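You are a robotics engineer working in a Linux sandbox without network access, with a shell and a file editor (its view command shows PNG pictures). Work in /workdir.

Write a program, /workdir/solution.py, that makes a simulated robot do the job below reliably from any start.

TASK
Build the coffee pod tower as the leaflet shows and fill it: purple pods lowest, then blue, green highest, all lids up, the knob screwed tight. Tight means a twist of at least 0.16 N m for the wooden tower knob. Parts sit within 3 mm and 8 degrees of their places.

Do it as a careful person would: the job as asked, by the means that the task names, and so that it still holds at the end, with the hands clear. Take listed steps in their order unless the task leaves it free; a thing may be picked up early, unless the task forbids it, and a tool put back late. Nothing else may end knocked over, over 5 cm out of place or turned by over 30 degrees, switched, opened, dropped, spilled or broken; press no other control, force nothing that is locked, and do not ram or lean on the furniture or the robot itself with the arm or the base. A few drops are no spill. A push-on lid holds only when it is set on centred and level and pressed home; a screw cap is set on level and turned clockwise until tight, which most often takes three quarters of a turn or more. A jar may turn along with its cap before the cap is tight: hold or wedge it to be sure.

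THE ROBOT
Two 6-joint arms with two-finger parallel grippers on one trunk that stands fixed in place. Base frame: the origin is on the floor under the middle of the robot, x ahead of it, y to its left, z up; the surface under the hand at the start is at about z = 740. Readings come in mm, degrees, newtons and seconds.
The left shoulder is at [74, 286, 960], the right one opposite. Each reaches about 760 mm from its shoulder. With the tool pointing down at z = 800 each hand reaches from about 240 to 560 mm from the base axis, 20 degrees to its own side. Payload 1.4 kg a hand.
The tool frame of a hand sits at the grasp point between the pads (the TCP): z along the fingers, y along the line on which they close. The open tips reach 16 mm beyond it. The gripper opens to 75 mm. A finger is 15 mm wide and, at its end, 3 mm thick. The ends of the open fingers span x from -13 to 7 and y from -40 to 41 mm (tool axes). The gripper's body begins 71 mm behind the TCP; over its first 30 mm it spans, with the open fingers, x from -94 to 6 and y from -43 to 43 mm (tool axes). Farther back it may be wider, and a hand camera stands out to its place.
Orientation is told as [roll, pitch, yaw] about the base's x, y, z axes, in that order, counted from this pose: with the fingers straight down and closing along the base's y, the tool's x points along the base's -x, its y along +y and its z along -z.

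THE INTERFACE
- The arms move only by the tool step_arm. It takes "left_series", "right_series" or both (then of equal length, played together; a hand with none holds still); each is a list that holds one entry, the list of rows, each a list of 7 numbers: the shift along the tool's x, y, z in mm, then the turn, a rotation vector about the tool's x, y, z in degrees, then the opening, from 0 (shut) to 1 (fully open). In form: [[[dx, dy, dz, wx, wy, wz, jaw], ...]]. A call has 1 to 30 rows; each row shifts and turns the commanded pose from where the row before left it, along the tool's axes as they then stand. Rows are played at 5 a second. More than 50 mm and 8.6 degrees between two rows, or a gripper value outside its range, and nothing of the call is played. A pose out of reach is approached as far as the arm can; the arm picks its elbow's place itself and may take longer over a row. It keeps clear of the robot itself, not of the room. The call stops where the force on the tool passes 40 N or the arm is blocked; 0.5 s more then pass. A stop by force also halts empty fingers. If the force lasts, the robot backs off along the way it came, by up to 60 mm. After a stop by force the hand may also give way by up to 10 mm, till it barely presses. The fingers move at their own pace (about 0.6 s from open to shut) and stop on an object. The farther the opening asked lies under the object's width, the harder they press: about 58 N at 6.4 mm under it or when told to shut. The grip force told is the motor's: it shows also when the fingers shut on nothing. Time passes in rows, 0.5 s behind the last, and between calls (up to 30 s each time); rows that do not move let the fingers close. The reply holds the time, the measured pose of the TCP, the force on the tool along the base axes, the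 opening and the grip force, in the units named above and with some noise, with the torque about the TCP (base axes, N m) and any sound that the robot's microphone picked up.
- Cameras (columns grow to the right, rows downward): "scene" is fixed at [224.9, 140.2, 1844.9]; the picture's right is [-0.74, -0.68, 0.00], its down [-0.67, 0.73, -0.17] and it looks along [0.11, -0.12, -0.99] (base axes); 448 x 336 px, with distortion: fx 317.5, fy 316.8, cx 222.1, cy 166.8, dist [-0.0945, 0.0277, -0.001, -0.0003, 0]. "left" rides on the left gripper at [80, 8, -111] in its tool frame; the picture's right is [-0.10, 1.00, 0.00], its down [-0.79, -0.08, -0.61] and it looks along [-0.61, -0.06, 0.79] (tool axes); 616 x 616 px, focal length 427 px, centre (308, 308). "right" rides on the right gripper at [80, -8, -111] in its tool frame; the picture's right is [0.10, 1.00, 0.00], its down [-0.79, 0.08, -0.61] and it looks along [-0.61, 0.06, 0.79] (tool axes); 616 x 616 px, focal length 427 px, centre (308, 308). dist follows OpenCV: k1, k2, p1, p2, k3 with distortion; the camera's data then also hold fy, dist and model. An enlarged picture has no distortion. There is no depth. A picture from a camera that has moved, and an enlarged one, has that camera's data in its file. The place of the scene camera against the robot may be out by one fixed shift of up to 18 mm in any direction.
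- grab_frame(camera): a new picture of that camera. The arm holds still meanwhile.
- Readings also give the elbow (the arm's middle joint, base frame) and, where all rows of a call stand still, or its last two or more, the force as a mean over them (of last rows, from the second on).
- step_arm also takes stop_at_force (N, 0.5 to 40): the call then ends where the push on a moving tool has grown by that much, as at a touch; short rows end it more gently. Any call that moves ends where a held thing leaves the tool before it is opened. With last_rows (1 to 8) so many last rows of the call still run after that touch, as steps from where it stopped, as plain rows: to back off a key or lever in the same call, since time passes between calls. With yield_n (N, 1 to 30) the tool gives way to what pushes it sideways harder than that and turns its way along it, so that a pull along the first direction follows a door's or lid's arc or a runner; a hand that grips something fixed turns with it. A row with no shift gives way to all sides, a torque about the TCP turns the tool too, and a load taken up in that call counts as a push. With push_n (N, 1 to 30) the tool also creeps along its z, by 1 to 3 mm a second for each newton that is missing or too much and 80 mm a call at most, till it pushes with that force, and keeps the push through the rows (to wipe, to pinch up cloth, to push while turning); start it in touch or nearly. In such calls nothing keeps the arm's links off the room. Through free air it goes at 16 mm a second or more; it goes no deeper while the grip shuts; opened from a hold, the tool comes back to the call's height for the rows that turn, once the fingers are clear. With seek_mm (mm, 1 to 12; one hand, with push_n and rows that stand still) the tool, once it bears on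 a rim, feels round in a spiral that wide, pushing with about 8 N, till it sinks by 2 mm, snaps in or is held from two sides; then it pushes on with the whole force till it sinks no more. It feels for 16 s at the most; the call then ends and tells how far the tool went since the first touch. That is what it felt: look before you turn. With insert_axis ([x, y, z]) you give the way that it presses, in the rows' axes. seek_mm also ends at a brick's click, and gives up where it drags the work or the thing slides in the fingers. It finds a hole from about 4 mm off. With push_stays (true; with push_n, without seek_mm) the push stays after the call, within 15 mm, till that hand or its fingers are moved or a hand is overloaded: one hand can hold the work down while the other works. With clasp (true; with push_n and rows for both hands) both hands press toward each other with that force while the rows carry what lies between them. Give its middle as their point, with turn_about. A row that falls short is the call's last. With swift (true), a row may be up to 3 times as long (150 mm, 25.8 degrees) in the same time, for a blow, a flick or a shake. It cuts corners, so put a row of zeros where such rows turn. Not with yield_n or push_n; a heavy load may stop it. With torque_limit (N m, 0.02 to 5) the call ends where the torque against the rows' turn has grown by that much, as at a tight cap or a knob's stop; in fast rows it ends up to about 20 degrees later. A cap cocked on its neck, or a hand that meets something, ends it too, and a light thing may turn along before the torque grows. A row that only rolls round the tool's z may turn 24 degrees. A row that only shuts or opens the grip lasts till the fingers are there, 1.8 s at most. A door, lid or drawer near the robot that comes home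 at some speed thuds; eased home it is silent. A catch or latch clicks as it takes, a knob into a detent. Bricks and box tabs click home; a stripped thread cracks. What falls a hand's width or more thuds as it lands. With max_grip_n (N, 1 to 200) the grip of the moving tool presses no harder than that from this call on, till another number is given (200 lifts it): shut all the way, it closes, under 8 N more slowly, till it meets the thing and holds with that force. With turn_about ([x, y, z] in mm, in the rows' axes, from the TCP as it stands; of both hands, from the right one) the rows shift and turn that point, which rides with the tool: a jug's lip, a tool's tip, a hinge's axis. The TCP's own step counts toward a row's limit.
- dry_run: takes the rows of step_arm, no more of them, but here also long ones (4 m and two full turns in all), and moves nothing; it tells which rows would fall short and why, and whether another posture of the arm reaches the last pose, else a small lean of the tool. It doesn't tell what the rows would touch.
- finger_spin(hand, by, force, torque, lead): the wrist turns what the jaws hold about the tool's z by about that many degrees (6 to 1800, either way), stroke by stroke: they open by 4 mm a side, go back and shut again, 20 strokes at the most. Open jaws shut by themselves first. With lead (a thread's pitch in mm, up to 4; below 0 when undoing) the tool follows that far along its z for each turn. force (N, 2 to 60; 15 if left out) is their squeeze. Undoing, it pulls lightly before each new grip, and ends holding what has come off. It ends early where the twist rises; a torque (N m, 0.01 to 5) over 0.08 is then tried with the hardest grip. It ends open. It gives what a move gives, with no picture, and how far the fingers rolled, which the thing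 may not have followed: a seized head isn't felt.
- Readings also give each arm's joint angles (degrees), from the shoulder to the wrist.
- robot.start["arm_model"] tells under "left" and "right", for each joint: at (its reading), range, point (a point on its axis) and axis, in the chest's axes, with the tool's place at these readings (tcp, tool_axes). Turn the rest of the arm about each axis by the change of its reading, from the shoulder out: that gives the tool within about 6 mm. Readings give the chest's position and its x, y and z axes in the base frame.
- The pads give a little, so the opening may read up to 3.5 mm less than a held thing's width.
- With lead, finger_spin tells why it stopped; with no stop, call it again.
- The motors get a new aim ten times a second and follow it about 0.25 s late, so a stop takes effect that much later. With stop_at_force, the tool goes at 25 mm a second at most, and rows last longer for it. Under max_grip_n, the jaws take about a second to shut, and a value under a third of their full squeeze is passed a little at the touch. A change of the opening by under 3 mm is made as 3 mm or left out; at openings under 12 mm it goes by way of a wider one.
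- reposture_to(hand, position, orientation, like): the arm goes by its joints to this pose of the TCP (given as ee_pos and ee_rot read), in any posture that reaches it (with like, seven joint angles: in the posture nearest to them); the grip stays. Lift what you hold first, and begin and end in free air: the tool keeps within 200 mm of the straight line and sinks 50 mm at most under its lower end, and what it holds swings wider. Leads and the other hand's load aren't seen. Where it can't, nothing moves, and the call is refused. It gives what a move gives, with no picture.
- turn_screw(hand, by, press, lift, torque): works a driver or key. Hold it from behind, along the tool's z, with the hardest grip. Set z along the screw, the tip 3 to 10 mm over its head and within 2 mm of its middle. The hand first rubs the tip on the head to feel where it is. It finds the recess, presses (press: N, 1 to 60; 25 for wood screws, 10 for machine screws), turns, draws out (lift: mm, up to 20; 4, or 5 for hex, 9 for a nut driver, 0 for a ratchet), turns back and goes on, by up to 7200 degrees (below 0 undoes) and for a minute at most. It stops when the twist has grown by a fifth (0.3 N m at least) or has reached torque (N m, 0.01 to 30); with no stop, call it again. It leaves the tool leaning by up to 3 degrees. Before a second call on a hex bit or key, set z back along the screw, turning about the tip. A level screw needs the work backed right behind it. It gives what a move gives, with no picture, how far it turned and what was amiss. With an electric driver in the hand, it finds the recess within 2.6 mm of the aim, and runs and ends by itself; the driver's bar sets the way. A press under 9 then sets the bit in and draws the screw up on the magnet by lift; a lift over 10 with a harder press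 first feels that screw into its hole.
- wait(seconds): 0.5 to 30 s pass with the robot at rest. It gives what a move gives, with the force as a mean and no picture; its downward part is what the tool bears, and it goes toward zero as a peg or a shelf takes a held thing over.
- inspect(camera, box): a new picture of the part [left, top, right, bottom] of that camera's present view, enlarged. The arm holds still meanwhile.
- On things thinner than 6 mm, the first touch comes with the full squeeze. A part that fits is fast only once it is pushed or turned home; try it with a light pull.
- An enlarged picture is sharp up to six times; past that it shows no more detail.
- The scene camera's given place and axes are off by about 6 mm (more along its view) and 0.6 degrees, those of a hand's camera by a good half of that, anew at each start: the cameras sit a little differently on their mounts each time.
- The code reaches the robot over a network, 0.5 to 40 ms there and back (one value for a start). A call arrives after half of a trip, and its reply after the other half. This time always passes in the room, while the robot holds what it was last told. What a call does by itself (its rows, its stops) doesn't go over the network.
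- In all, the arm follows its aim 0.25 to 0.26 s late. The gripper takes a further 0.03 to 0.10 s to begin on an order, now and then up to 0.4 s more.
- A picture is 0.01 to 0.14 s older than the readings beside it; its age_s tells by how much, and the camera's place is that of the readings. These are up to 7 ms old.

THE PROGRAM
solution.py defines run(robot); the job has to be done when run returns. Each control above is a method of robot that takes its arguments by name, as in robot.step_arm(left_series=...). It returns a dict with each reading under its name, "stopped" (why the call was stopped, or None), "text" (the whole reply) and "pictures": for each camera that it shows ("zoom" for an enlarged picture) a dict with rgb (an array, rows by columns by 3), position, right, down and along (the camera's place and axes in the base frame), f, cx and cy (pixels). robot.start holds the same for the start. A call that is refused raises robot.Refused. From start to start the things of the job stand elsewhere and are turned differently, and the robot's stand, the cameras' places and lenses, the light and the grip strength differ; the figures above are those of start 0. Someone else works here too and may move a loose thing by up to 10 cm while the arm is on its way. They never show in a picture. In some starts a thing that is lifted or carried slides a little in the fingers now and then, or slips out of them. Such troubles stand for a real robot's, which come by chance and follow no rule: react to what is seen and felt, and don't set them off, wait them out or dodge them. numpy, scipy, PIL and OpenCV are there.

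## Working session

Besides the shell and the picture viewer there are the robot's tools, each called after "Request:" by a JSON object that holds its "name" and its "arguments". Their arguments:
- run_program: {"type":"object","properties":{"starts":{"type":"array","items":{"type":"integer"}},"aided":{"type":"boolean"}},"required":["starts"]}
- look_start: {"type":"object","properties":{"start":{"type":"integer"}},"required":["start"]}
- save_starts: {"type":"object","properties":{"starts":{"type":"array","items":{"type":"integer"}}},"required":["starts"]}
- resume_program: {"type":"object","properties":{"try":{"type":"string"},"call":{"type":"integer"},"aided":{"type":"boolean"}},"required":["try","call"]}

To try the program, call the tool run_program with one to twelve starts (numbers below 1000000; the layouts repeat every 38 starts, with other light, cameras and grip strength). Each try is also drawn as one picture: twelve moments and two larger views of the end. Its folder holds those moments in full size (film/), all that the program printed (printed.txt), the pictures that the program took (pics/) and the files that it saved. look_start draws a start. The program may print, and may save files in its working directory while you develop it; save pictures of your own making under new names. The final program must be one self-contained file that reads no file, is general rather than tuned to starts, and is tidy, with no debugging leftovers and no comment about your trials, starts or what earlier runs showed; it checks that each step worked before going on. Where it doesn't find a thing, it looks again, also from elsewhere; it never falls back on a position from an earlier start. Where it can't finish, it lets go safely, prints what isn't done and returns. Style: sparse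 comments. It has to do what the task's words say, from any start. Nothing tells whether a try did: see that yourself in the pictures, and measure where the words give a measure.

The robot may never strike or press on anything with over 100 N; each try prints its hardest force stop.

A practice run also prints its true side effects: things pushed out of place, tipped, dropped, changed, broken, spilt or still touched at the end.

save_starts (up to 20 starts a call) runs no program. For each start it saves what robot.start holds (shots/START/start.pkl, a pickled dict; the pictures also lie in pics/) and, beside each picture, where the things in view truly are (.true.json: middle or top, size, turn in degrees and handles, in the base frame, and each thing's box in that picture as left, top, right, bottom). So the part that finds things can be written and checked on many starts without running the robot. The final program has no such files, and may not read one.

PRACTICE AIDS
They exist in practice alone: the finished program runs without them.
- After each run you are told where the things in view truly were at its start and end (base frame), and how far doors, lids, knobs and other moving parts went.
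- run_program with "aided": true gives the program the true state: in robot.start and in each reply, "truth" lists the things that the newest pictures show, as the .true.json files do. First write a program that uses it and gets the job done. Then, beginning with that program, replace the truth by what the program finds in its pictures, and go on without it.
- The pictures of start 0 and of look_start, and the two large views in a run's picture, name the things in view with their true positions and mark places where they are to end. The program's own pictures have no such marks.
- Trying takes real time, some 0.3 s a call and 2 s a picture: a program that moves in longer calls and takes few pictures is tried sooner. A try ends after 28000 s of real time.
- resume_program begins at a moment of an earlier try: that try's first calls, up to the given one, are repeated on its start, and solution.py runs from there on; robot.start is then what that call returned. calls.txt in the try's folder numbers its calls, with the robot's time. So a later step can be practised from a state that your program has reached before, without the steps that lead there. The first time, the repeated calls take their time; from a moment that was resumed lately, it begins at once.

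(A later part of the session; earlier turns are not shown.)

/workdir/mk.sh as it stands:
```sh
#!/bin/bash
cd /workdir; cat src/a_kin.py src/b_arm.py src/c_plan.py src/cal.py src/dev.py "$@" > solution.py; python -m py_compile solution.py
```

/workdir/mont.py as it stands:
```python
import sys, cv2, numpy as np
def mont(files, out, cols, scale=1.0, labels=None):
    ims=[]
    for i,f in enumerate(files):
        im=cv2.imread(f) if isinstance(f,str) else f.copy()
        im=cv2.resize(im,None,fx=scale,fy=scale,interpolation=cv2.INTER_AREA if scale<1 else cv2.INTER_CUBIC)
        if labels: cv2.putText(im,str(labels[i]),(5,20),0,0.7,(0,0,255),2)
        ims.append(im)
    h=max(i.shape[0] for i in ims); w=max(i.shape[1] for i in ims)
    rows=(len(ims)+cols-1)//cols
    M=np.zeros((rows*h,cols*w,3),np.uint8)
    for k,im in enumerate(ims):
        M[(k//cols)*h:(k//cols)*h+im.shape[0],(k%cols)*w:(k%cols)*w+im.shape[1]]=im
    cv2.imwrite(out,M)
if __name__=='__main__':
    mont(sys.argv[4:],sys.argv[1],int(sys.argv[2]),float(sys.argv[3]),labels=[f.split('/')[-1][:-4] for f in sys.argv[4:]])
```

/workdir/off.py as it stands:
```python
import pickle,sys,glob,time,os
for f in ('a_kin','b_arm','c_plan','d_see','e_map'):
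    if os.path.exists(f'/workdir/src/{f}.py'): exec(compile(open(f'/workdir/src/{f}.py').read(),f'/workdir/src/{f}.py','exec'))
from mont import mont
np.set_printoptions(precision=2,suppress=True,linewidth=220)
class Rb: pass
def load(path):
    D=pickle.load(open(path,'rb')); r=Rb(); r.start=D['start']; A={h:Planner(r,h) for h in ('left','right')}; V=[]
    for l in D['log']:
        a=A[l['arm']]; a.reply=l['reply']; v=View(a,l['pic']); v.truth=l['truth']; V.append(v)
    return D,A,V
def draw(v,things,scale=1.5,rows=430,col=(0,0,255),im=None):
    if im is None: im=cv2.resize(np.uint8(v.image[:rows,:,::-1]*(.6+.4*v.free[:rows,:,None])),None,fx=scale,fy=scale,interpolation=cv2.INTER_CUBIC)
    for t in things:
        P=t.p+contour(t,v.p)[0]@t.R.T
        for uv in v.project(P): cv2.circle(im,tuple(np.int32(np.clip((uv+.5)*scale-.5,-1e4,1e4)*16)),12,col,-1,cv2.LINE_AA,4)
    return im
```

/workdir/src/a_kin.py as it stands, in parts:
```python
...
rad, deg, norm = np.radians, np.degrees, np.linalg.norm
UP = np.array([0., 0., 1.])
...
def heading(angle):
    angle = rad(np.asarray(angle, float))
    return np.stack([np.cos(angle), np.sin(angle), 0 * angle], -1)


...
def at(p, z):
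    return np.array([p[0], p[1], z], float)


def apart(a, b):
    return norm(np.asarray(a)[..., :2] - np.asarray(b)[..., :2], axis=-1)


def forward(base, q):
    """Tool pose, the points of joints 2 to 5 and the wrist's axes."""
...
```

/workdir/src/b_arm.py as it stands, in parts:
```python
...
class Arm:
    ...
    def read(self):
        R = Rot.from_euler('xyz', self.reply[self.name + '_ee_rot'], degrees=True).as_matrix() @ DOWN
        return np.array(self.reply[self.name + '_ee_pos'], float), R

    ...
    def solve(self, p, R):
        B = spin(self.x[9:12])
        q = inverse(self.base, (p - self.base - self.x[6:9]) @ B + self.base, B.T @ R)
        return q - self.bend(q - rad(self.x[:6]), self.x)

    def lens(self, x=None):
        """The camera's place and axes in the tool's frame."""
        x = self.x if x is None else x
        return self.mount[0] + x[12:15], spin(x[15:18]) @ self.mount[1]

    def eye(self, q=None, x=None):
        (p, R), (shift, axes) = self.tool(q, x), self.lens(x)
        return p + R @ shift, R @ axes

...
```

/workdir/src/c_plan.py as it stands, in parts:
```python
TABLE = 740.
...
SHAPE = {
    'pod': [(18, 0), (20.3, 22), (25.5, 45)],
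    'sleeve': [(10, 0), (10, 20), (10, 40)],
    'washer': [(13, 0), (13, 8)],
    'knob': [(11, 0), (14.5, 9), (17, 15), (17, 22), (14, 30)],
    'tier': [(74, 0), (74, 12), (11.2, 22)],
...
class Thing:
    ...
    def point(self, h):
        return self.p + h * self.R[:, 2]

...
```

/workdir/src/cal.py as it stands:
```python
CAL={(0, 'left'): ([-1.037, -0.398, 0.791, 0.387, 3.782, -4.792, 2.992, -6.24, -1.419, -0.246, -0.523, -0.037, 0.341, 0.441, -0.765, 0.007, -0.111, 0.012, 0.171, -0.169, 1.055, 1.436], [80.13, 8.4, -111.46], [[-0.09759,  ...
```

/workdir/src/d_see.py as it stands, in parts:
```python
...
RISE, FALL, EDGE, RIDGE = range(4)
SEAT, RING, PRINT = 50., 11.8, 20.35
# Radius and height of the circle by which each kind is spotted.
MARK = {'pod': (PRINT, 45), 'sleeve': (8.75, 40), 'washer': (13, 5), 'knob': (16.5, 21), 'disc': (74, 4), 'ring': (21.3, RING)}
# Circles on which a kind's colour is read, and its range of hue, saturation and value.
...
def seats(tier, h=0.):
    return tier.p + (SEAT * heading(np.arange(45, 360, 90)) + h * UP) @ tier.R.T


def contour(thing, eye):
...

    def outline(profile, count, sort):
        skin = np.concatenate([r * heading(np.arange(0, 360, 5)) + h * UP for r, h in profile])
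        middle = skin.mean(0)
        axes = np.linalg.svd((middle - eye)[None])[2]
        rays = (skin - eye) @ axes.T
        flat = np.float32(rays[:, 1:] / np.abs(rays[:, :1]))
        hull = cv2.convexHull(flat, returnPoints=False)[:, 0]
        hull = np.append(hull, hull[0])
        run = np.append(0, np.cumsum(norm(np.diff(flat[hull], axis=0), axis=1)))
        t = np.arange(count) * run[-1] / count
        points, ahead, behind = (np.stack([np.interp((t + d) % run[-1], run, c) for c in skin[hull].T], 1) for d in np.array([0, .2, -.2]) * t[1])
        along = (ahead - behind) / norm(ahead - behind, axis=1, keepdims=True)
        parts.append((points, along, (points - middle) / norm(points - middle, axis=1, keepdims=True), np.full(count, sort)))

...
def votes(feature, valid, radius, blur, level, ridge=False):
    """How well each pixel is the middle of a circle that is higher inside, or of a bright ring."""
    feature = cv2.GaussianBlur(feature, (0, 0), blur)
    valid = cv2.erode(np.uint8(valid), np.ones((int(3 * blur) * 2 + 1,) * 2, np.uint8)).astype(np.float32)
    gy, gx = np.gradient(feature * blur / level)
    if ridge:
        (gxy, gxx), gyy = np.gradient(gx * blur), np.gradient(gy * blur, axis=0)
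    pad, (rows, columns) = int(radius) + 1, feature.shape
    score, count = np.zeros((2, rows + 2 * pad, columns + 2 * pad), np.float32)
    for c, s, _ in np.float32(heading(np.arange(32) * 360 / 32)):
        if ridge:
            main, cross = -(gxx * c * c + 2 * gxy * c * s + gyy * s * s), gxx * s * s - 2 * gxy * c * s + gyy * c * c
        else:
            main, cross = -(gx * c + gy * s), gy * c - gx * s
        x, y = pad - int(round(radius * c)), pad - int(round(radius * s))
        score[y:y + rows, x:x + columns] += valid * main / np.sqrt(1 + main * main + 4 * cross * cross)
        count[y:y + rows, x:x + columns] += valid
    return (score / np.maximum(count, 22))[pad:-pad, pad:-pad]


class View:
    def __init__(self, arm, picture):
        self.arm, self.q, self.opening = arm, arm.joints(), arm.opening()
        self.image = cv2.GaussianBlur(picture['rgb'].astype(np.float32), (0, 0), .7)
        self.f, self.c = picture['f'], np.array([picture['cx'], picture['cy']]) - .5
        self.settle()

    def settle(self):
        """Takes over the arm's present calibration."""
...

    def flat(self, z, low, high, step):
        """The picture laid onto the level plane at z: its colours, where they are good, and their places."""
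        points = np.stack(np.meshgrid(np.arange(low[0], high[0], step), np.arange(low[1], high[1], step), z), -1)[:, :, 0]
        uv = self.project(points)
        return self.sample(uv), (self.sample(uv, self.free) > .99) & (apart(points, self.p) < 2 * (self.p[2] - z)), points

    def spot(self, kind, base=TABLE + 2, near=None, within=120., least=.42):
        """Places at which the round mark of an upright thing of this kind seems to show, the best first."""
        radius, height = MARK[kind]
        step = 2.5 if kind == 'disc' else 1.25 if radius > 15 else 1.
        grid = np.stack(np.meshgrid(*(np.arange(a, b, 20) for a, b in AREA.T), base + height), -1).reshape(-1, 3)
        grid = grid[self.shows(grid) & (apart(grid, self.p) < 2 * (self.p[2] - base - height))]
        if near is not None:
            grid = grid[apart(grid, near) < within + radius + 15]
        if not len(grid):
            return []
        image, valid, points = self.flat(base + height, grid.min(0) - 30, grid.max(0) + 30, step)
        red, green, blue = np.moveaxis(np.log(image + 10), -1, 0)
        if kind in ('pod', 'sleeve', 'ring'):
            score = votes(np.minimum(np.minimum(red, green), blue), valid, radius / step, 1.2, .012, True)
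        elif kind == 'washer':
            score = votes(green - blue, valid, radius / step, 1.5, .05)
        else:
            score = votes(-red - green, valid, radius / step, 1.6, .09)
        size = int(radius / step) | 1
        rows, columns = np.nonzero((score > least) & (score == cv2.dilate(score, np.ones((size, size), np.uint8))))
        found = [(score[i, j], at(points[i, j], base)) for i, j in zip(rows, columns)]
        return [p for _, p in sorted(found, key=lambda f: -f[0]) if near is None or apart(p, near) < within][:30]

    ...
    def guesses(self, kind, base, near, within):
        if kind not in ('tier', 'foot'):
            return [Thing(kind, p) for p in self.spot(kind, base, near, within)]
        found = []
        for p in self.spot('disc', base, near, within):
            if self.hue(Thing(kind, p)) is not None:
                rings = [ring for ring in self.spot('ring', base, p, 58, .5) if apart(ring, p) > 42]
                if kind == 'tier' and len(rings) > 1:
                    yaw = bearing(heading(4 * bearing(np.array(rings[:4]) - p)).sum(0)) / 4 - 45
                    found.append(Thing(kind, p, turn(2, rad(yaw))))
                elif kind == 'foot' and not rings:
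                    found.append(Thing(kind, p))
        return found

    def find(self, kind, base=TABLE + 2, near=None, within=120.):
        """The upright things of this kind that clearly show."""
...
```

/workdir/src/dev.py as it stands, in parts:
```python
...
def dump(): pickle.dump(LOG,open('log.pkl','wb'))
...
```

View /workdir/view/m.png

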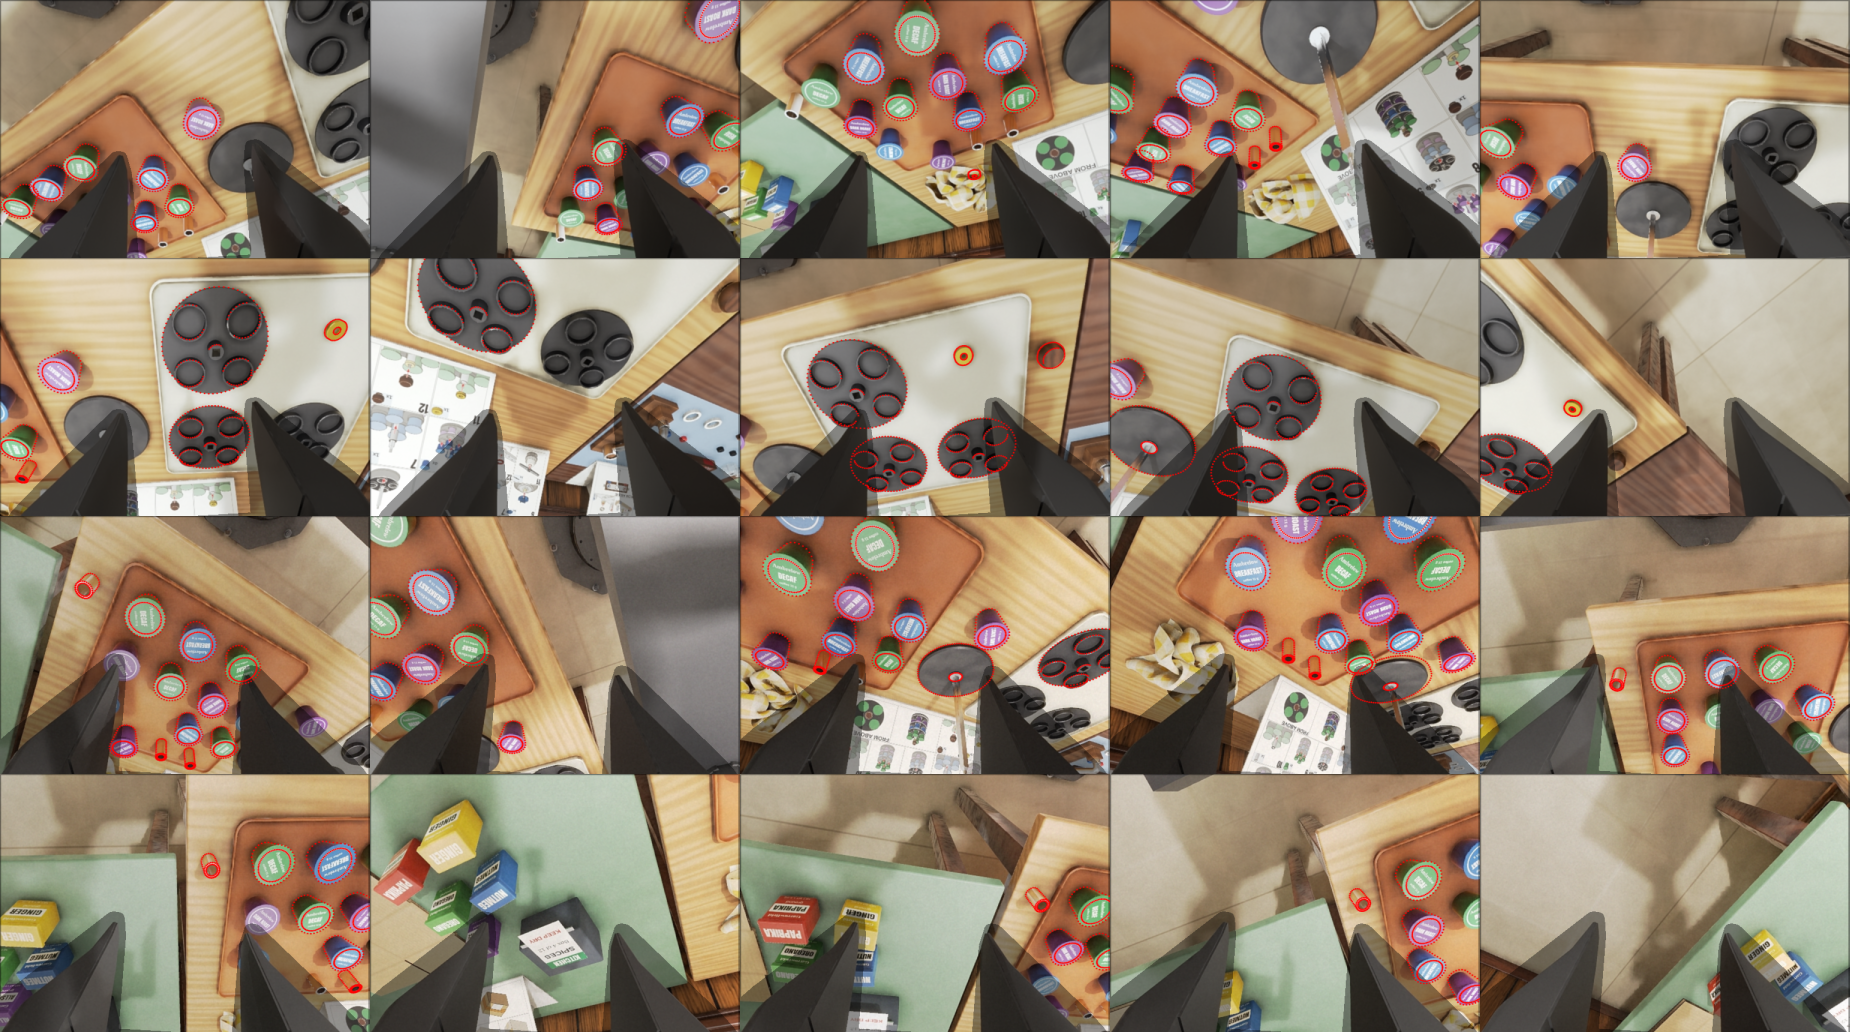

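```bash
cd /workdir && python - <<'E'
s=open('src/d_see.py').read()
a=s.index("    pad, (rows, columns) = int(radius)"); b=s.index("class View")
s=s[:a]+'''    pad, (rows, columns) = int(radius) + 1, feature.shape
    score, count = np.zeros((2, rows + 2 * pad, columns + 2 * pad), np.float32)
    for c, s, _ in np.float32(heading(np.arange(0, 180, 15))):
        if ridge:
            main = gxx * -(c * c) - gxy * (2 * c * s) - gyy * (s * s)
            cross = gxx + gyy + main
        else:
            main, cross = gx * -c - gy * s, gy * c - gx * s
        vote = valid * main / np.sqrt(1 + main * main + 4 * cross * cross)
        for side in (1, -1):
            x, y = (pad - side * int(round(radius * t)) for t in (c, s))
            score[y:y + rows, x:x + columns] += vote if ridge or side > 0 else -vote
            count[y:y + rows, x:x + columns] += valid
    return (score / np.maximum(count, 16))[pad:-pad, pad:-pad]


'''+s[b:]
a=s.index("    def flat("); b=s.index("    def spot(")
s=s[:a]+'''    def flat(self, low, high, step):
        """The picture laid onto the level rectangle from low to high, and where that is good."""
        K = np.array([[self.f, 0, self.c[0]], [0, self.f, self.c[1]], [0, 0, 1]])
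        H = K @ self.R.T @ np.array([[step, 0, 0], [0, step, 0], low - self.p]).T
        size = tuple(int(n) for n in (high - low)[:2] / step)
        image, free = (cv2.warpPerspective(layer, H, size, flags=cv2.INTER_LINEAR | cv2.WARP_INVERSE_MAP) for layer in (self.image, self.free))
        x, y = np.ogrid[:size[0], :size[1]]
        ahead = H[2, 0] * x + H[2, 1] * y + H[2, 2] > 0
        near = np.hypot(low[0] + step * x - self.p[0], low[1] + step * y - self.p[1]) < 1.9 * (self.p[2] - low[2])
        return image, (free > .99) & (ahead & near).T

'''+s[b:]
s=s.replace("""        image, valid, points = self.flat(base + height, grid.min(0) - 30, grid.max(0) + 30, step)
""","""        low, high = grid.min(0) - [30, 30, 0], grid.max(0) + 30
        image, valid = self.flat(low, high, step)
""").replace("found = [(score[i, j], at(points[i, j], base)) for i, j in zip(rows, columns)]","found = [(score[i, j], at(low + [step * j, step * i, 0], base)) for i, j in zip(rows, columns)]")
s=s.replace("apart(grid, self.p) < 2 * (self.p[2] - base - height)","apart(grid, self.p) < 1.8 * (self.p[2] - base - height)")
s=s.replace("step = 2.5 if kind == 'disc' else 1.25 if radius > 15 else 1.","step = 2.5 if kind == 'disc' else 1.4 if radius > 12 else 1.")
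s=s.replace("""                elif kind == 'foot' and not rings:""","""                elif kind == 'foot' and len(rings) < 2:""")
s=s.replace("""    def outline(profile, count, sort):
        skin = np.concatenate([r * heading(np.arange(0, 360, 5)) + h * UP for r, h in profile])
""","""    def outline(profile, count, sort):
        skin = np.concatenate([r * ROUND + h * UP for r, h in profile])
""").replace("SEAT, RING, PRINT = 50., 11.8, 20.35\n","SEAT, RING, PRINT = 50., 11.8, 20.35\nROUND = heading(np.arange(0, 360, 5))\n")
open('src/d_see.py','w').write(s)
s=open('src/a_kin.py').read()
s=s.replace("""    angle = rad(np.asarray(angle, float))
    return np.stack([np.cos(angle), np.sin(angle), 0 * angle], -1)""","""    angle = rad(angle)[..., None]
    return np.cos(angle) * [1, 0, 0] + np.sin(angle) * [0, 1, 0]""")
open('src/a_kin.py','w').write(s)
E
cat > src/e_map.py <<'E'


class Survey:
    """Works out from many pictures both where things stand and how the arms differ from their readings."""

    def __init__(self, arms):
        self.arms, self.views, self.marks = arms, [], []

    def add(self, view):
        view.found = [thing for kind in SHAPE for thing in view.find(kind)]
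        for thing in view.found:
            height = {'tier': RING, 'foot': 12, 'knob': 21}.get(thing.kind, thing.height)
            for p in seats(thing, RING) if thing.kind == 'tier' else [thing.point(height)]:
                self.marks.append((len(self.views), str(thing), height, (p - view.p) @ view.R / norm(p - view.p)))
        self.views.append(view)

    def rays(self, xs):
        """Origin and direction of each mark's line of sight, with these calibrations."""
        index, _, _, rays = zip(*self.marks)
        p, R = np.zeros((len(self.views), 3)), np.zeros((len(self.views), 3, 3))
        for arm, x in zip(self.arms, xs):
            own = [k for k, view in enumerate(self.views) if view.arm is arm]
            if own:
                p[own], R[own] = arm.eye(np.array([self.views[k].q for k in own]), x)
        return p[list(index)], np.einsum('nij,nj->ni', R[list(index)], np.array(rays))

    def places(self, xs):
        p, d = self.rays(xs)
        z = TABLE + 3 + np.array([mark[2] for mark in self.marks])
        return p + d * ((z - p[:, 2]) / d[:, 2])[:, None]

    def alike(self):
        index, names = (np.array([mark[k] for mark in self.marks]) for k in (0, 1))
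        return (names[:, None] == names) & (index[:, None] != index)

    def rough(self):
        """Tries wrist offsets, and keeps those with which the pictures agree best."""
        for k, arm in enumerate(self.arms):
            own = np.array([self.views[mark[0]].arm is arm for mark in self.marks])
            i, j = np.nonzero(np.triu(self.alike() & own & own[:, None]))
            xs = [each.x for each in self.arms]
            places = self.places(xs)
            close = apart(places[i], places[j]) < 130
            i, j, best = i[close], j[close], (-1, arm.x)
            for offsets in np.stack(np.meshgrid([-2.5, 0, 2.5], *[np.arange(-9, 9.1, 1.5)] * 2), -1).reshape(-1, 3):
                xs[k] = np.r_[arm.PRIOR[:3], offsets, arm.PRIOR[6:]]
                places = self.places(xs)
                best = max(best, (np.exp(-(apart(places[i], places[j]) / 10) ** 2).sum(), xs[k]), key=lambda b: b[0])
            arm.x = best[1]

    def groups(self, within, together):
        """Rows that tell which marks are one and the same point."""
        places = self.places([arm.x for arm in self.arms])
        sides = np.array([self.views[mark[0]].arm.side for mark in self.marks])
        near = self.alike() & (apart(places[:, None], places[None]) < within) & (together | (sides[:, None] == sides))
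        rows = []
        while near.any():
            k = near.sum(1).argmax()
            row = near[k] | (np.arange(len(near)) == k)
            near[row], near[:, row] = False, False
            rows.append(row)
        return np.array(rows)

    def adjust(self, within, together=True, sure=False):
        rows = self.groups(within, together)
        group, used = np.nonzero(rows)
        heights = np.array([self.marks[row.argmax()][2] for row in rows])
        levels, doubt = np.full(len(rows), TABLE + 3), np.full(len(rows), 2.)
        prior, spread = np.tile(Arm.PRIOR, 2), np.tile(Arm.SPREAD, 2)
        ranges = norm(self.places([arm.x for arm in self.arms]) - self.rays([arm.x for arm in self.arms])[0], axis=1)[used]
        error = .25 + ranges / 800

        def misses(x):
            p, d = (part[used] for part in self.rays(x.reshape(2, -1)))
            across = np.eye(3) - d[:, :, None] * d[:, None]
            weighed = across / error[:, None, None] ** 2
            A = np.einsum('gn,nij->gij', rows[:, used] & (group == np.arange(len(rows))[:, None]), weighed) + np.outer(UP, UP) / doubt[:, None, None] ** 2
            b = np.zeros((len(rows), 3))
            np.add.at(b, group, np.einsum('nij,nj->ni', weighed, p))
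            points = np.linalg.solve(A, (b + UP * ((levels + heights) / doubt ** 2)[:, None])[..., None])[..., 0]
            return np.einsum('nij,nj->ni', across, points[group] - p), points[:, 2] - heights

        def residuals(x):
            off, bases = misses(x)
            return np.r_[(off / error[:, None]).ravel(), (bases - levels) / doubt, (x - prior) / spread]

        x, plain = np.concatenate([arm.x for arm in self.arms]), error
        for _ in range(4):
            off, bases = misses(x)
            size = norm(off, axis=1) / plain
            error = plain * np.sqrt(1 + (size / max(1.5, 2 * np.median(size))) ** 2)
            if sure:
                levels = np.where(bases > TABLE + 2, TABLE + 4, TABLE)
                doubt = .4 + np.abs(bases - levels) / 2
            x = least_squares(residuals, x, x_scale=spread, max_nfev=3).x
        for arm, part in zip(self.arms, x.reshape(2, -1)):
            arm.x = part
        return np.median(norm(misses(x)[0], axis=1)), misses(x)[1]

    def calibrate(self):
        if not self.arms[0].fitted:
            self.rough()
            self.adjust(20, False)
            self.adjust(22)
        self.adjust(8)
        result = self.adjust(5, sure=True)
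        for arm in self.arms:
            arm.fitted = True
        for view in self.views:
            view.settle()
        return result
E
cat >> off.py <<'E'
def survey(path,sel=None):
    D,A,V=load(path); S=Survey([A['left'],A['right']]); c=path.replace('log.pkl','marks.pkl')
    if sel is not None: V=[V[i] for i in sel]; c=c+str(len(sel))
    if os.path.exists(c) and os.path.getmtime(c)>os.path.getmtime('/workdir/src/d_see.py'):
        S.marks,F=pickle.load(open(c,'rb')); S.views=V
        for v,f in zip(V,F): v.found=[Thing(*t) for t in f]
    else:
        for v in V: S.add(v)
        pickle.dump((S.marks,[[(t.kind,t.p,t.R,t.colour) for t in v.found] for v in V]),open(c,'wb'))
    return D,A,V,S
E
cat > t.py <<'E'
from off import *
for s in sys.argv[1:]:
    t0=time.time(); D,A,V,S=survey(f'runs/015_start{s}/log.pkl'); print(s,'marks',len(S.marks),time.time()-t0)
    t0=time.time(); S.rough(); print('rough',[a.x[3:6] for a in S.arms],time.time()-t0)
    for args in ((20,False),(22,),(8,),(5,True,True)):
        t0=time.time(); m,b=S.adjust(*args); print(args,round(m,2),len(b),round(time.time()-t0,1))
    print(np.sort(b).round(1)); print(S.arms[0].x); print(S.arms[1].x)
E
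export OMP_NUM_THREADS=1; python t.py 1 2 3 > o0.txt & python t.py 4 5 6 > o7.txt; wait; cat o0.txt o7.txt
```

```text
1 marks 114 30.08991050720215
rough [array([ 2.5,  3. , -3. ]), array([2.5, 1.5, 1.5])] 2.1788206100463867
(20, False) 0.34 29 1.8
(22,) 0.37 25 1.7
(8,) 0.36 25 1.7
(5, True, True) 0.39 25 1.6
[739.8 740.  740.  740.1 743.9 743.9 743.9 744.  744.  744.  744.  744.  744.  744.  744.  744.  744.  744.  744.  744.  744.  744.  744.  744.1 744.1]
[-0.43 -0.4   1.72  2.14  3.17 -2.78  3.32 -0.28 -2.22  0.06 -1.08 -0.02 -0.82  2.37  1.28 -0.13 -0.27 -0.06  0.16 -0.17  1.09  1.43]
[ 0.2  -0.23  0.59  1.54  2.63  2.33  3.68  0.28  0.13 -0.21 -0.47  0.01 -1.13 -0.3   1.06 -0.09  0.06 -0.01  0.12 -0.21  0.98  1.49]
2 marks 158 31.95787811279297
rough [array([-2.5,  1.5, -1.5]), array([0., 3., 0.])] 2.51252818107605
(20, False) 0.41 40 2.2
(22,) 0.41 40 1.7
(8,) 0.41 40 1.7
(5, True, True) 0.41 40 1.9
[739.9 739.9 740.  743.9 744.  744.  744.  744.  744.  744.  744.  744.  744.  744.  744.  744.  744.  744.  744.  744.  744.  744.  744.  744.  744.  744.  744.  744.  744.  744.  744.  744.  744.  744.  744.  744.1
 744.1 744.1 744.1 744.1]
[-0.02 -0.25 -1.31 -2.69  2.14 -1.32  3.5   0.   -4.47 -0.06 -0.75  0.    0.3   1.3   2.38  0.41 -0.17 -0.04  0.13 -0.22  1.    1.5 ]
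[ 0.14  0.37 -0.5   0.38  2.58 -0.05  3.5   0.   -2.44 -0.31 -1.31  0.    6.6  -0.55 -1.67 -0.34 -0.38  0.01  0.19 -0.19  1.05  1.52]
3 marks 145 25.36478304862976
rough [array([2.5, 3. , 0. ]), array([ 0. ,  0. , -1.5])] 2.3629424571990967
(20, False) 0.47 39 1.8
(22,) 0.44 29 1.9
(8,) 0.44 29 1.7
(5, True, True) 0.46 29 2.2
[740.  740.  740.4 743.9 743.9 743.9 743.9 743.9 743.9 744.  744.  744.  744.  744.  744.  744.  744.  744.  744.  744.  744.  744.  744.  744.  744.  744.  744.1 744.1 744.1]
[-0.41 -0.07  1.14  0.64  2.51 -1.21  3.53 -3.02 -2.66  0.   -0.89 -0.01  0.36 -3.02 -2.29  0.23 -0.15  0.13  0.12 -0.21  0.91  1.82]
[ 0.51  0.03 -0.01  0.76 -0.48 -1.46  3.47  3.02 -0.32 -0.21 -0.83  0.02  1.67 -0.32  0.2  -0.32 -0.09  0.02  0.15 -0.22  0.89  1.64]
4 marks 166 31.204819679260254
rough [array([ 0. ,  3. , -1.5]), array([0., 0., 0.])] 2.8015360832214355
(20, False) 0.47 42 2.1
(22,) 0.49 30 1.8
(8,) 0.49 30 1.8
(5, True, True) 0.51 30 1.8
[740.  740.  740.  740.1 740.1 743.8 743.9 744.  744.  744.  744.  744.  744.  744.  744.  744.  744.  744.  744.  744.  744.  744.  744.  744.  744.  744.  744.  744.  744.  744.1]
[-0.71  0.29 -0.09  0.43  3.13 -1.9   3.47 -1.59 -2.89  0.02 -1.   -0.02  1.79  4.11 -1.9   0.5   0.11 -0.14  0.14 -0.22  0.98  1.71]
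[ 0.68  0.72 -0.9   0.47 -0.76 -1.24  3.53  1.59 -0.5  -0.04 -1.16  0.02  5.15 -1.41  0.71 -0.36  0.31  0.05  0.17 -0.25  0.88  1.6 ]
5 marks 157 28.914457321166992
rough [array([ 0. , -1.5,  3. ]), array([ 0. , -1.5,  0. ])] 2.972585439682007
(20, False) 0.46 42 1.8
(22,) 0.47 31 1.6
(8,) 0.47 31 1.5
(5, True, True) 0.47 31 1.8
[739.9 740.  740.  740.1 740.2 743.9 744.  744.  744.  744.  744.  744.  744.  744.  744.  744.  744.  744.  744.  744.  744.  744.  744.  744.  744.  744.  744.  744.  744.1 744.1 744.2]
[ 0.86  0.04  0.63  0.77 -1.29  2.92  4.58 -0.07 -2.76  0.26 -0.73  0.04 -2.95  0.48  0.4  -0.13 -0.14 -0.06  0.14 -0.24  0.8   1.86]
[ 0.78  0.53  0.   -0.91 -0.39  1.63  2.42  0.07 -2.56 -0.3  -0.91  0.03 -0.85 -5.95  0.7   0.   -0.18  0.21  0.1  -0.26  0.73  1.8 ]
6 marks 133 28.37203311920166
rough [array([2.5, 0. , 3. ]), array([-2.5, -1.5, -1.5])] 2.322309732437134
(20, False) 0.35 34 1.9
(22,) 0.31 24 1.9
(8,) 0.31 24 2.4
(5, True, True) 0.31 24 1.6
[740.  740.  740.3 743.9 743.9 743.9 743.9 744.  744.  744.  744.  744.  744.  744.  744.  744.  744.  744.  744.  744.  744.  744.  744.1 744.1]
[ 1.29 -0.27  1.31  1.   -0.67  2.21  5.48 -0.05 -2.76  0.05 -0.88  0.05  2.68 -0.96  1.61  0.03  0.    0.02  0.16 -0.2   0.93  1.5 ]
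[ 1.72 -0.15 -0.57 -1.76 -0.73 -0.95  1.52  0.05 -3.44 -0.56 -0.45  0.06 -1.65 -1.04  4.32 -0.42  0.13  0.05  0.09 -0.26  0.76  1.6 ]
```

```bash
cd /workdir && python - <<'E'
s=open('src/e_map.py').read()
a=s.index("    def rough(self):"); b=s.index("    def groups(")
s=s[:a]+'''    def sides(self):
        return np.array([self.views[mark[0]].arm.side for mark in self.marks])

    def search(self, pairs, which, values):
        """Tries values for some of the joint offsets, and keeps those with which the pairs of marks agree best."""
        x = np.array([arm.x for arm in self.arms])
        places = self.places(x)
        i, j = np.nonzero(np.triu(self.alike() & pairs & (apart(places[:, None], places[None]) < 130)))
        trials = np.stack(np.meshgrid(*values), -1).reshape(-1, len(values))
        scores = []
        for x[which] in trials:
            places = self.places(x)
            scores.append(np.exp(-(apart(places[i], places[j]) / 10) ** 2).sum() - .02 * np.square(x[which]).sum())
        x[which] = trials[np.argmax(scores)]
        for arm, part in zip(self.arms, x):
            arm.x = part

'''+s[b:]
s=s.replace("        sides = np.array([self.views[mark[0]].arm.side for mark in self.marks])\n        near","        sides = self.sides()\n        near")
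s=s.replace("""            self.rough()
            self.adjust(20, False)
            self.adjust(22)
""","""            sides, wide, narrow = self.sides(), np.arange(-9, 9.1, 1.5), np.arange(-4, 4.1, .5)
            for k, arm in enumerate(self.arms):
                self.search(np.outer(sides == arm.side, sides == arm.side), np.s_[k, 3:6], [(-2.5, 0, 2.5), wide, wide])
            self.adjust(20, False)
            self.search(sides[:, None] != sides, np.s_[:, 0], [narrow, narrow])
            self.adjust(20)
""")
open('src/e_map.py','w').write(s)
E
python - <<'E'
import pickle
D=pickle.load(open('/workdir/runs/006_start0/log.pkl','rb')); print(type(D), D.keys() if isinstance(D,dict) else len(D)); l=(D['log'] if isinstance(D,dict) else D)[0]; print({k:(type(v), v.keys() if isinstance(v,dict) else '') for k,v in l.items()})
E
```

```text
<class 'dict'> dict_keys(['start', 'log'])
{'cam': (<class 'str'>, ''), 'pic': (<class 'dict'>, dict_keys(['position', 'right', 'down', 'along', 'f', 'cx', 'cy', 'age_s', 'rgb'])), 'o': (<class 'dict'>, dict_keys(['stopped', 'text', 'time', 'left_ee_pos', 'left_ee_rot', 'left_force', 'left_ft_torque', 'left_opening', 'left_gripper_force', 'left_joint angles', 'left_elbow', 'right_ee_pos', 'right_ee_rot', 'right_force', 'right_ft_torque', 'right_opening', 'right_gripper_force', 'right_joint angles', 'right_elbow', "left joints allow a turn about the tool's z of", 'chest position', 'chest axes', 'truth'])), 'o2': (<class 'dict'>, dict_keys(['stopped', 'text', 'taken', 'truth'])), 'cmd': (<class 'dict'>, dict_keys(['left', 'right'])), 'tag': (<class 'str'>, ''), 'box': (<class 'NoneType'>, '')}
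```

```bash
cd /workdir && sed -i "s/a=A\[l\['arm'\]\]; a.reply=l\['reply'\]; v=View(a,l\['pic'\]); v.truth=l\['truth'\]; V.append(v)/if 'cam' in l:\n            if l['cam']=='scene' or l['box'] is not None: continue\n            l=dict(arm=l['cam'],reply=l['o'],pic=l['pic'],truth=l['o2']['truth'])\n        a=A[l['arm']]; a.reply=l['reply']; v=View(a,l['pic']); v.truth=l['truth']; V.append(v)/" off.py && cat > t.py <<'E'
from off import *
exec(open('src/cal.py').read())
s=int(sys.argv[1])
D,A,V,S=survey(f'runs/006_start{s}/log.pkl'); print(len(V),len(S.marks))
print(S.calibrate()[0])
for a in S.arms: print(a.x); print(np.array(CAL[s,a.name][0]))
X=[a.x.copy() for a in S.arms]
rows=S.groups(5,True); P=S.places(X); idx=np.array([m[0] for m in S.marks])
def perview(xs):
    P=S.places(xs); E=np.full((len(P),2),np.nan)
    p,d=S.rays(xs)
    for r in rows:
        if r.sum()<4: continue
        Ac=np.eye(3)-d[r][:,:,None]*d[r][:,None]; c=np.linalg.solve(Ac.sum(0),np.einsum('nij,nj->i',Ac,p[r]))
        E[r]=(p[r]+d[r]*((c[2]-p[r,2])/d[r,2])[:,None]-c)[:,:2]
    return np.array([np.nanmedian(E[idx==k],0) if (idx==k).sum() else [np.nan]*2 for k in range(len(V))])
e=norm(perview(X),axis=1); print('all',np.nanpercentile(e,[50,80,95,100]))
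for v,ee in zip(V,perview(X)): print(v.arm.name[0],deg(v.q).round(),v.p.round(),ee,len(v.found))
pickle.dump(X,open(f'X{s}.pkl','wb'))
E
export OMP_NUM_THREADS=1; python t.py 0 > o0.txt 2>&1 & python t.py 7 > o7.txt 2>&1; wait; head -50 o0.txt; head -9 o7.txt
```

```text
99 538
0.688183984080507
[-1.    1.19  0.55  0.42  3.51 -4.83  2.64 -1.75 -1.35 -0.3  -1.32 -0.05  1.05 -0.59 -2.83 -0.15 -0.21  0.07  0.16 -0.25  1.08  1.46]
[-1.04 -0.4   0.79  0.39  3.78 -4.79  2.99 -6.24 -1.42 -0.25 -0.52 -0.04  0.34  0.44 -0.77  0.01 -0.11  0.01  0.17 -0.17  1.05  1.44]
[-0.09 -0.98  1.18  0.62  0.54 -2.81  4.36  1.75 -4.82 -0.17 -1.01  0.   -0.73  3.86 -5.49  0.44 -0.1  -0.13  0.32 -0.3   1.03  0.97]
[-0.1  -0.09  0.43  0.41  0.46 -2.71  2.02 -2.57 -1.74 -0.01 -1.09 -0.02 -0.21  3.75 -4.05  0.42  0.02 -0.07  0.19 -0.11  1.05  0.88]
all [0.74 1.14 1.46 2.21]
l [ 16.  13.  21. -47. -13. -39.] [296. 445. 972.] [ 1.02 -0.61] 1
l [ -8.  33. -15.  -9.  -9. 111.] [ 464.  107. 1046.] [-0.41 -0.33] 2
l [ -4.  -2.  23. -38.  18.  -0.] [ 240.  321. 1048.] [-0.48  0.32] 3
l [ -1.  42. -15. -27. -14. -91.] [526. 393. 945.] [nan nan] 0
l [  5.  19.  16. -46.   1. -93.] [ 440.  448. 1004.] [nan nan] 0
l [-13.  45.  -8. -18.  15. -38.] [406. 319. 983.] [-0.15  0.09] 2
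l [ -5.  28.   8. -64.  -4. -40.] [431. 353. 945.] [nan nan] 0
l [ 11.  26.  13. -45.  -4. -17.] [312. 398. 951.] [nan nan] 0
l [ 11.  26.  13. -45.  -3. -17.] [310. 397. 948.] [0.86 0.41] 1
l [ 12.  25.  14. -45.  -4. -17.] [309. 400. 951.] [nan nan] 0
l [  -6.   -6.   37.  -42.  -14. -111.] [ 391.  355. 1014.] [nan nan] 0
l [  20.   33.   -9.  -29.  -23. -101.] [475. 540. 971.] [nan nan] 0
l [  3.  15.  10. -29.   1.  16.] [ 284.  296. 1030.] [ 0.7  -0.11] 2
l [  6.  -0.  19. -31.   8.  73.] [ 317.  222. 1047.] [ 0.   -2.21] 3
l [-13.  15.  13. -28.   1.  24.] [ 262.  217. 1024.] [-0.82  0.68] 4
l [  2.   5.  35. -52.  11. -52.] [ 289.  420. 1002.] [ 0.72 -0.7 ] 2
l [ -4.  15.  18. -51.  10. -47.] [ 360.  386. 1010.] [-0.71 -0.67] 2
l [  9.  34.   1. -50. -18. 110.] [527. 232. 998.] [nan nan] 0
l [  9.  34.   1. -50. -18. 111.] [527. 230. 997.] [nan nan] 0
l [  9.  33.   2. -51. -18. 111.] [ 525.  231. 1002.] [nan nan] 0
l [ -5.  36. -25. -23.  -9.  16.] [ 389.  244. 1035.] [0.62 0.31] 1
l [ -6.  42. -26. -24.   9.  10.] [ 402.  266. 1003.] [-0.   -0.24] 1
l [ -1.  12.  15. -33. -16. -19.] [ 289.  334. 1009.] [nan nan] 0
l [ -2.  28.  -5. -19.  18. -74.] [ 441.  416. 1076.] [-0.63  0.57] 2
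l [-12.  40. -16. -30.  23. -62.] [ 485.  333. 1041.] [nan nan] 0
l [ 17.   5.  37. -55.  -0. -51.] [255. 467. 969.] [nan nan] 0
l [ 16.  43. -38.  -9. -10.  60.] [ 457.  299. 1070.] [-0.2   0.07] 1
l [ -4.  34. -19.  -7.  -9.  14.] [ 340.  259. 1066.] [0.57 0.22] 3
l [ -4.  33. -18.  -7.  -9.  13.] [ 336.  260. 1069.] [ 0.13 -0.39] 4
l [ -5.  18.  18. -39.  11. -88.] [ 430.  395. 1022.] [0.95 0.86] 1
l [ 13.   3.  32. -42.  -6. -84.] [320. 477. 995.] [nan nan] 0
l [ -6.  40. -14. -36.  -5.  91.] [482. 120. 977.] [nan nan] 0
l [ 15.  10.  19. -29.  -5.  64.] [ 318.  254. 1030.] [ 0.29 -0.4 ] 1
l [ 15.   4.  45. -53. -14. 110.] [363. 238. 974.] [ 0.38 -0.77] 1
l [ -9.  15.   9. -44.  -0.  14.] [ 319.  246. 1006.] [-0.14 -0.45] 2
l [  0.  18.  22. -51.  13. -78.] [ 400.  429. 1006.] [0.19 0.86] 1
l [-10.   3.  10. -22.   7.  63.] [ 279.  166. 1073.] [-0.04 -0.48] 5
l [-10.   3.  10. -22.   7.  64.] [ 280.  165. 1072.] [0.43 0.56] 5
l [-10.   2.  11. -23.   7.  63.] [ 278.  166. 1072.] [0.13 0.26] 5
l [-25.  32. -12. -15.  23. -30.] [ 380.  245. 1075.] [ 0.45 -0.36] 2
l [  7.   5.  45. -71.  20.  77.] [332. 239. 902.] [-0.56 -0.45] 1
l [ 10.   5.  44. -64. -20.  87.] [328. 208. 982.] [0.07 0.13] 1
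l [ 17.  33. -22.  -6. -11.  47.] [ 381.  304. 1087.] [-1.05  0.44] 4
/workdir/t.py:16: RuntimeWarning: All-NaN slice encountered
  return np.array([np.nanmedian(E[idx==k],0) if (idx==k).sum() else [np.nan]*2 for k in range(len(V))])
99 505
0.8544347739363733
[ 0.1  -0.75  1.79 -0.28  0.52  1.45  3.5   0.   -5.63  0.39 -1.43 -0.   -3.8   0.38  1.    0.27  0.49 -0.05  0.26 -0.16  1.13  2.15]
[-0.07 -0.33  1.51 -0.13  0.48  1.6   3.06  0.62 -1.64  0.04 -1.05 -0.   -3.81 -0.54  2.67  0.1   0.41 -0.    0.19 -0.27  1.32  1.8 ]
[-0.43  0.17  1.87  0.37 -2.93  5.39  3.5  -0.   -2.96 -0.22 -1.8   0.   -1.79  0.96 -1.12  0.35  0.06 -0.09  0.23 -0.31  1.23  1.68]
[ 1.42  0.75  1.28  0.28 -2.99  5.34  4.38  3.62 -2.16 -0.26 -1.76  0.04 -1.11  0.82 -0.45  0.36 -0.04 -0.06  0.09 -0.17  1.18  1.55]
all [0.94 1.49 2.11 2.52]
```

```bash
cd /workdir && cat > t2.py <<'E'
from off import *
s=int(sys.argv[1])
D,A,V,S=survey(f'runs/006_start{s}/log.pkl'); X=np.array(pickle.load(open(f'X{s}.pkl','rb')))
for a,x in zip(S.arms,X): a.x=x
rows=S.groups(6,True); rows=rows[rows.sum(1)>3]; group,used=np.nonzero(rows)
idx=np.array([m[0] for m in S.marks])[used]; ray=np.array([m[3] for m in S.marks])[used]; H=np.array([S.marks[r.argmax()][2] for r in rows])
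Q=np.array([v.q for v in V]); side=np.array([v.arm.side<0 for v in V]).astype(int)
dq=np.zeros_like(Q)
for k in (0,1):
    o=np.nonzero(side==k)[0]; dq[o[1:]]=Q[o[1:]]-Q[o[:-1]]
print([(l['tag'],l['pic']['age_s']) for l in D['log'][:12]])
def feats(name):
    F=[]
    if 'play' in name:
        for j in range(6): f=np.zeros_like(Q); f[:,j]=np.tanh(dq[:,j]/.01); F.append(f)
    if 'gain' in name:
        for j in range(6): f=np.zeros_like(Q); f[:,j]=Q[:,j]-Q[:,j].mean(); F.append(f)
    if 'sin' in name:
        for j in range(6):
            for g in (np.sin,np.cos): f=np.zeros_like(Q); f[:,j]=g(2*Q[:,j]); F.append(f)
    if 'grav' in name:
        p,R,points,W=forward(A['left'].base,Q); lever=(p+R@[-35,0,-120])-points[:,3]
        for j,ax in ((4,W[...,0]),(5,W[...,2])):
            m=(np.cross(lever,-UP)*ax).sum(-1)/100
            for g in (lambda m:np.tanh(m/.03),lambda m:m): f=np.zeros_like(Q); f[:,j]=g(m); F.append(f)
    return np.array(F).reshape(-1,*Q.shape)
def run(name):
    F=feats(name); n=len(F); m=22+n+2
    def res(z,full=False):
        z=z.reshape(2,m); p=np.zeros((len(V),3)); R=np.zeros((len(V),3,3))
        for k,a in enumerate(S.arms):
            o=side==k; q=Q+rad(np.tensordot(z[k,22:22+n],F,1)) if n else Q
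            p[o],R[o]=a.eye(q[o],z[k,:22])
        r=ray/ray[:,2:]; lens=z[side[idx],-2:]*('lens' in name)
        r[:,:2]*=1+lens[:,:1]/100+lens[:,1:]/100*(r[:,:2]**2).sum(1,keepdims=True); r/=norm(r,axis=1,keepdims=True)
        d=np.einsum('nij,nj->ni',R[idx],r); p=p[idx]
        Ac=np.eye(3)-d[:,:,None]*d[:,None]; M=np.zeros((len(rows),3,3)); np.add.at(M,group,Ac); b=np.zeros((len(rows),3)); np.add.at(b,group,np.einsum('nij,nj->ni',Ac,p))
        M[:,2,2]+=.1; b[:,2]+=.1*(H+743); c=np.linalg.solve(M,b[...,None])[...,0]
        off=np.einsum('nij,nj->ni',Ac,c[group]-p)
        if full: return off,c[:,2]-H
        return np.r_[off.ravel()/.6,(c[:,2]-H-743)/2,((z[:,:22]-Arm.PRIOR)/Arm.SPREAD).ravel(),z[:,22:].ravel()/.7]
    z=least_squares(res,np.c_[X,np.zeros((2,n+2))].ravel(),loss='soft_l1',max_nfev=12).x
    off,b=res(z,True); within=np.concatenate([off[idx==k]-off[idx==k].mean(0) for k in np.unique(idx) if (idx==k).sum()>3])
    print(name,np.percentile(norm(off,axis=1),[50,80,95]),'within',np.median(norm(within,axis=1)),'\n',z.reshape(2,m)[:,22:])
for name in ('','lens','play','gain','grav','sin','lens play gain grav'): run(name)
E
export OMP_NUM_THREADS=1; python t2.py 0 > o0.txt 2>&1 & python t2.py 7 > o7.txt 2>&1; wait; cat o0.txt o7.txt
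```

```text
[('', 0.037), ('', 0.042), ('', 0.046), ('', 0.03), ('', 0.033), ('', 0.025), ('', 0.055), ('', 0.024), ('rep', 0.028), ('rep', 0.042), ('', 0.053), ('', 0.035)]
 [0.71 1.15 1.65] within 0.280402067545629 
 [[0. 0.]
 [0. 0.]]
lens [0.7  1.14 1.62] within 0.2851366306833778 
 [[ 0.32 -0.34]
 [-0.48  0.03]]
play [0.55 0.88 1.44] within 0.2236896841123838 
 [[-0.03 -0.03  0.04  0.03 -0.01  0.08 -0.    0.  ]
 [-0.09  0.01  0.01 -0.08 -0.03 -0.09  0.    0.  ]]
gain [0.7  1.14 1.66] within 0.26921766709067385 
 [[-0.26 -0.15 -0.12 -0.1  -0.1   0.    0.   -0.  ]
 [-0.09  0.06 -0.45 -0.39 -0.29 -0.07  0.    0.  ]]
grav [0.71 1.14 1.66] within 0.2784639075363108 
 [[ 0.02 -0.11 -0.03  0.04 -0.   -0.  ]
 [ 0.01 -0.67  0.06 -0.03  0.    0.  ]]
sin [0.64 1.06 1.56] within 0.2835581256950045 
 [[-0.07  0.03 -0.    0.13 -0.33 -0.05 -0.36 -0.07 -0.08  0.14 -0.09  0.07  0.    0.  ]
 [ 0.08  0.13  0.34 -0.11  0.22 -0.1  -0.28  0.24 -0.06  0.07 -0.1  -0.06  0.    0.  ]]
lens play gain grav [0.52 0.88 1.39] within 0.22046814198456136 
 [[-0.02 -0.03  0.05  0.04 -0.01  0.09 -0.28 -0.06 -0.07 -0.27 -0.33 -0.04 -0.   -0.48 -0.06  0.05  0.08 -0.36]
 [-0.1   0.01  0.02 -0.07 -0.04 -0.07  0.09 -0.08 -0.37 -0.24 -0.06  0.    0.04 -0.51  0.07 -0.02 -0.26  0.13]]
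[('', 0.126), ('', 0.107), ('', 0.107), ('', 0.108), ('', 0.127), ('', 0.129), ('', 0.125), ('', 0.116), ('rep', 0.106), ('rep', 0.108), ('', 0.122), ('', 0.103)]
 [0.87 1.37 2.03] within 0.3510537850664503 
 [[ 0. -0.]
 [ 0.  0.]]
lens [0.86 1.37 2.08] within 0.346427342763664 
 [[0.71 0.13]
 [0.34 0.35]]
play [0.8  1.25 1.79] within 0.3091868384715126 
 [[-0.09 -0.09 -0.04 -0.02 -0.05 -0.14 -0.   -0.  ]
 [-0.08 -0.08 -0.05 -0.04 -0.07 -0.14  0.    0.  ]]
gain [0.82 1.32 2.02] within 0.34400239677156697 
 [[-0.25 -0.07 -0.51 -0.36  0.13 -0.04 -0.   -0.  ]
 [-0.41 -0.6  -1.55 -1.38 -0.94 -0.07  0.    0.  ]]
grav [0.86 1.4  2.05] within 0.3478016413546713 
 [[ 0.02  0.95 -0.01  0.    0.   -0.  ]
 [-0.    0.58 -0.03  0.02  0.    0.  ]]
sin [0.79 1.28 1.97] within 0.3417098366800665 
 [[-0.23  0.13 -0.47 -0.13 -0.49  0.55 -0.27 -0.7  -0.44  0.18  0.13  0.   -0.    0.  ]
 [ 0.04  0.28  0.11  0.5  -0.28 -0.07 -0.58 -0.18 -0.35 -0.23 -0.04 -0.09  0.    0.  ]]
lens play gain grav [0.75 1.2  1.78] within 0.3041560724667507 
 [[-0.09 -0.1  -0.03 -0.01 -0.06 -0.14 -0.32 -0.11 -0.59 -0.6   0.25 -0.06 -0.01  1.32 -0.27 -0.03 -0.03 -0.07]
 [-0.08 -0.07 -0.04 -0.03 -0.08 -0.13 -0.25 -0.63 -1.34 -1.27 -0.48 -0.01 -0.02  0.02 -0.    0.    0.12 -0.11]]
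```

```bash
cd /workdir && cat > t.py <<'E'
from off import *
import warnings; warnings.simplefilter('ignore')
ims=[]
for s in range(1,7):
    D,A,V,S=survey(f'runs/015_start{s}/log.pkl'); m,b=S.calibrate(); print(s,m,len(b),[a.x[[0,7]] for a in S.arms])
    low,high=np.array([130,-400,742.]),np.array([790,640,742.]); L=[]
    for v in V:
        im,ok=v.flat(low,high,2.); L.append(np.where(ok[...,None],im,np.nan))
    M=np.nan_to_num(np.nanmedian(L,0)); ims.append(np.uint8(M[::-1,::-1,::-1].transpose(1,0,2)))
mont(ims,'view/m.png',3,1.2)
E
OMP_NUM_THREADS=1 python t.py
```

```text
1 0.3872351775756074 25 [array([-0.43, -0.28]), array([0.2 , 0.28])]
2 0.4018842781844936 29 [array([-2.09, -0.32]), array([-1.52,  0.32])]
3 0.45979558513975133 29 [array([-0.41, -3.02]), array([0.51, 3.02])]
4 0.5086205429339747 30 [array([-0.71, -1.59]), array([0.68, 1.59])]
5 0.47421693503933315 31 [array([ 0.86, -0.07]), array([0.78, 0.07])]
6 0.3128817430942633 24 [array([ 1.29, -0.05]), array([1.72, 0.05])]
```

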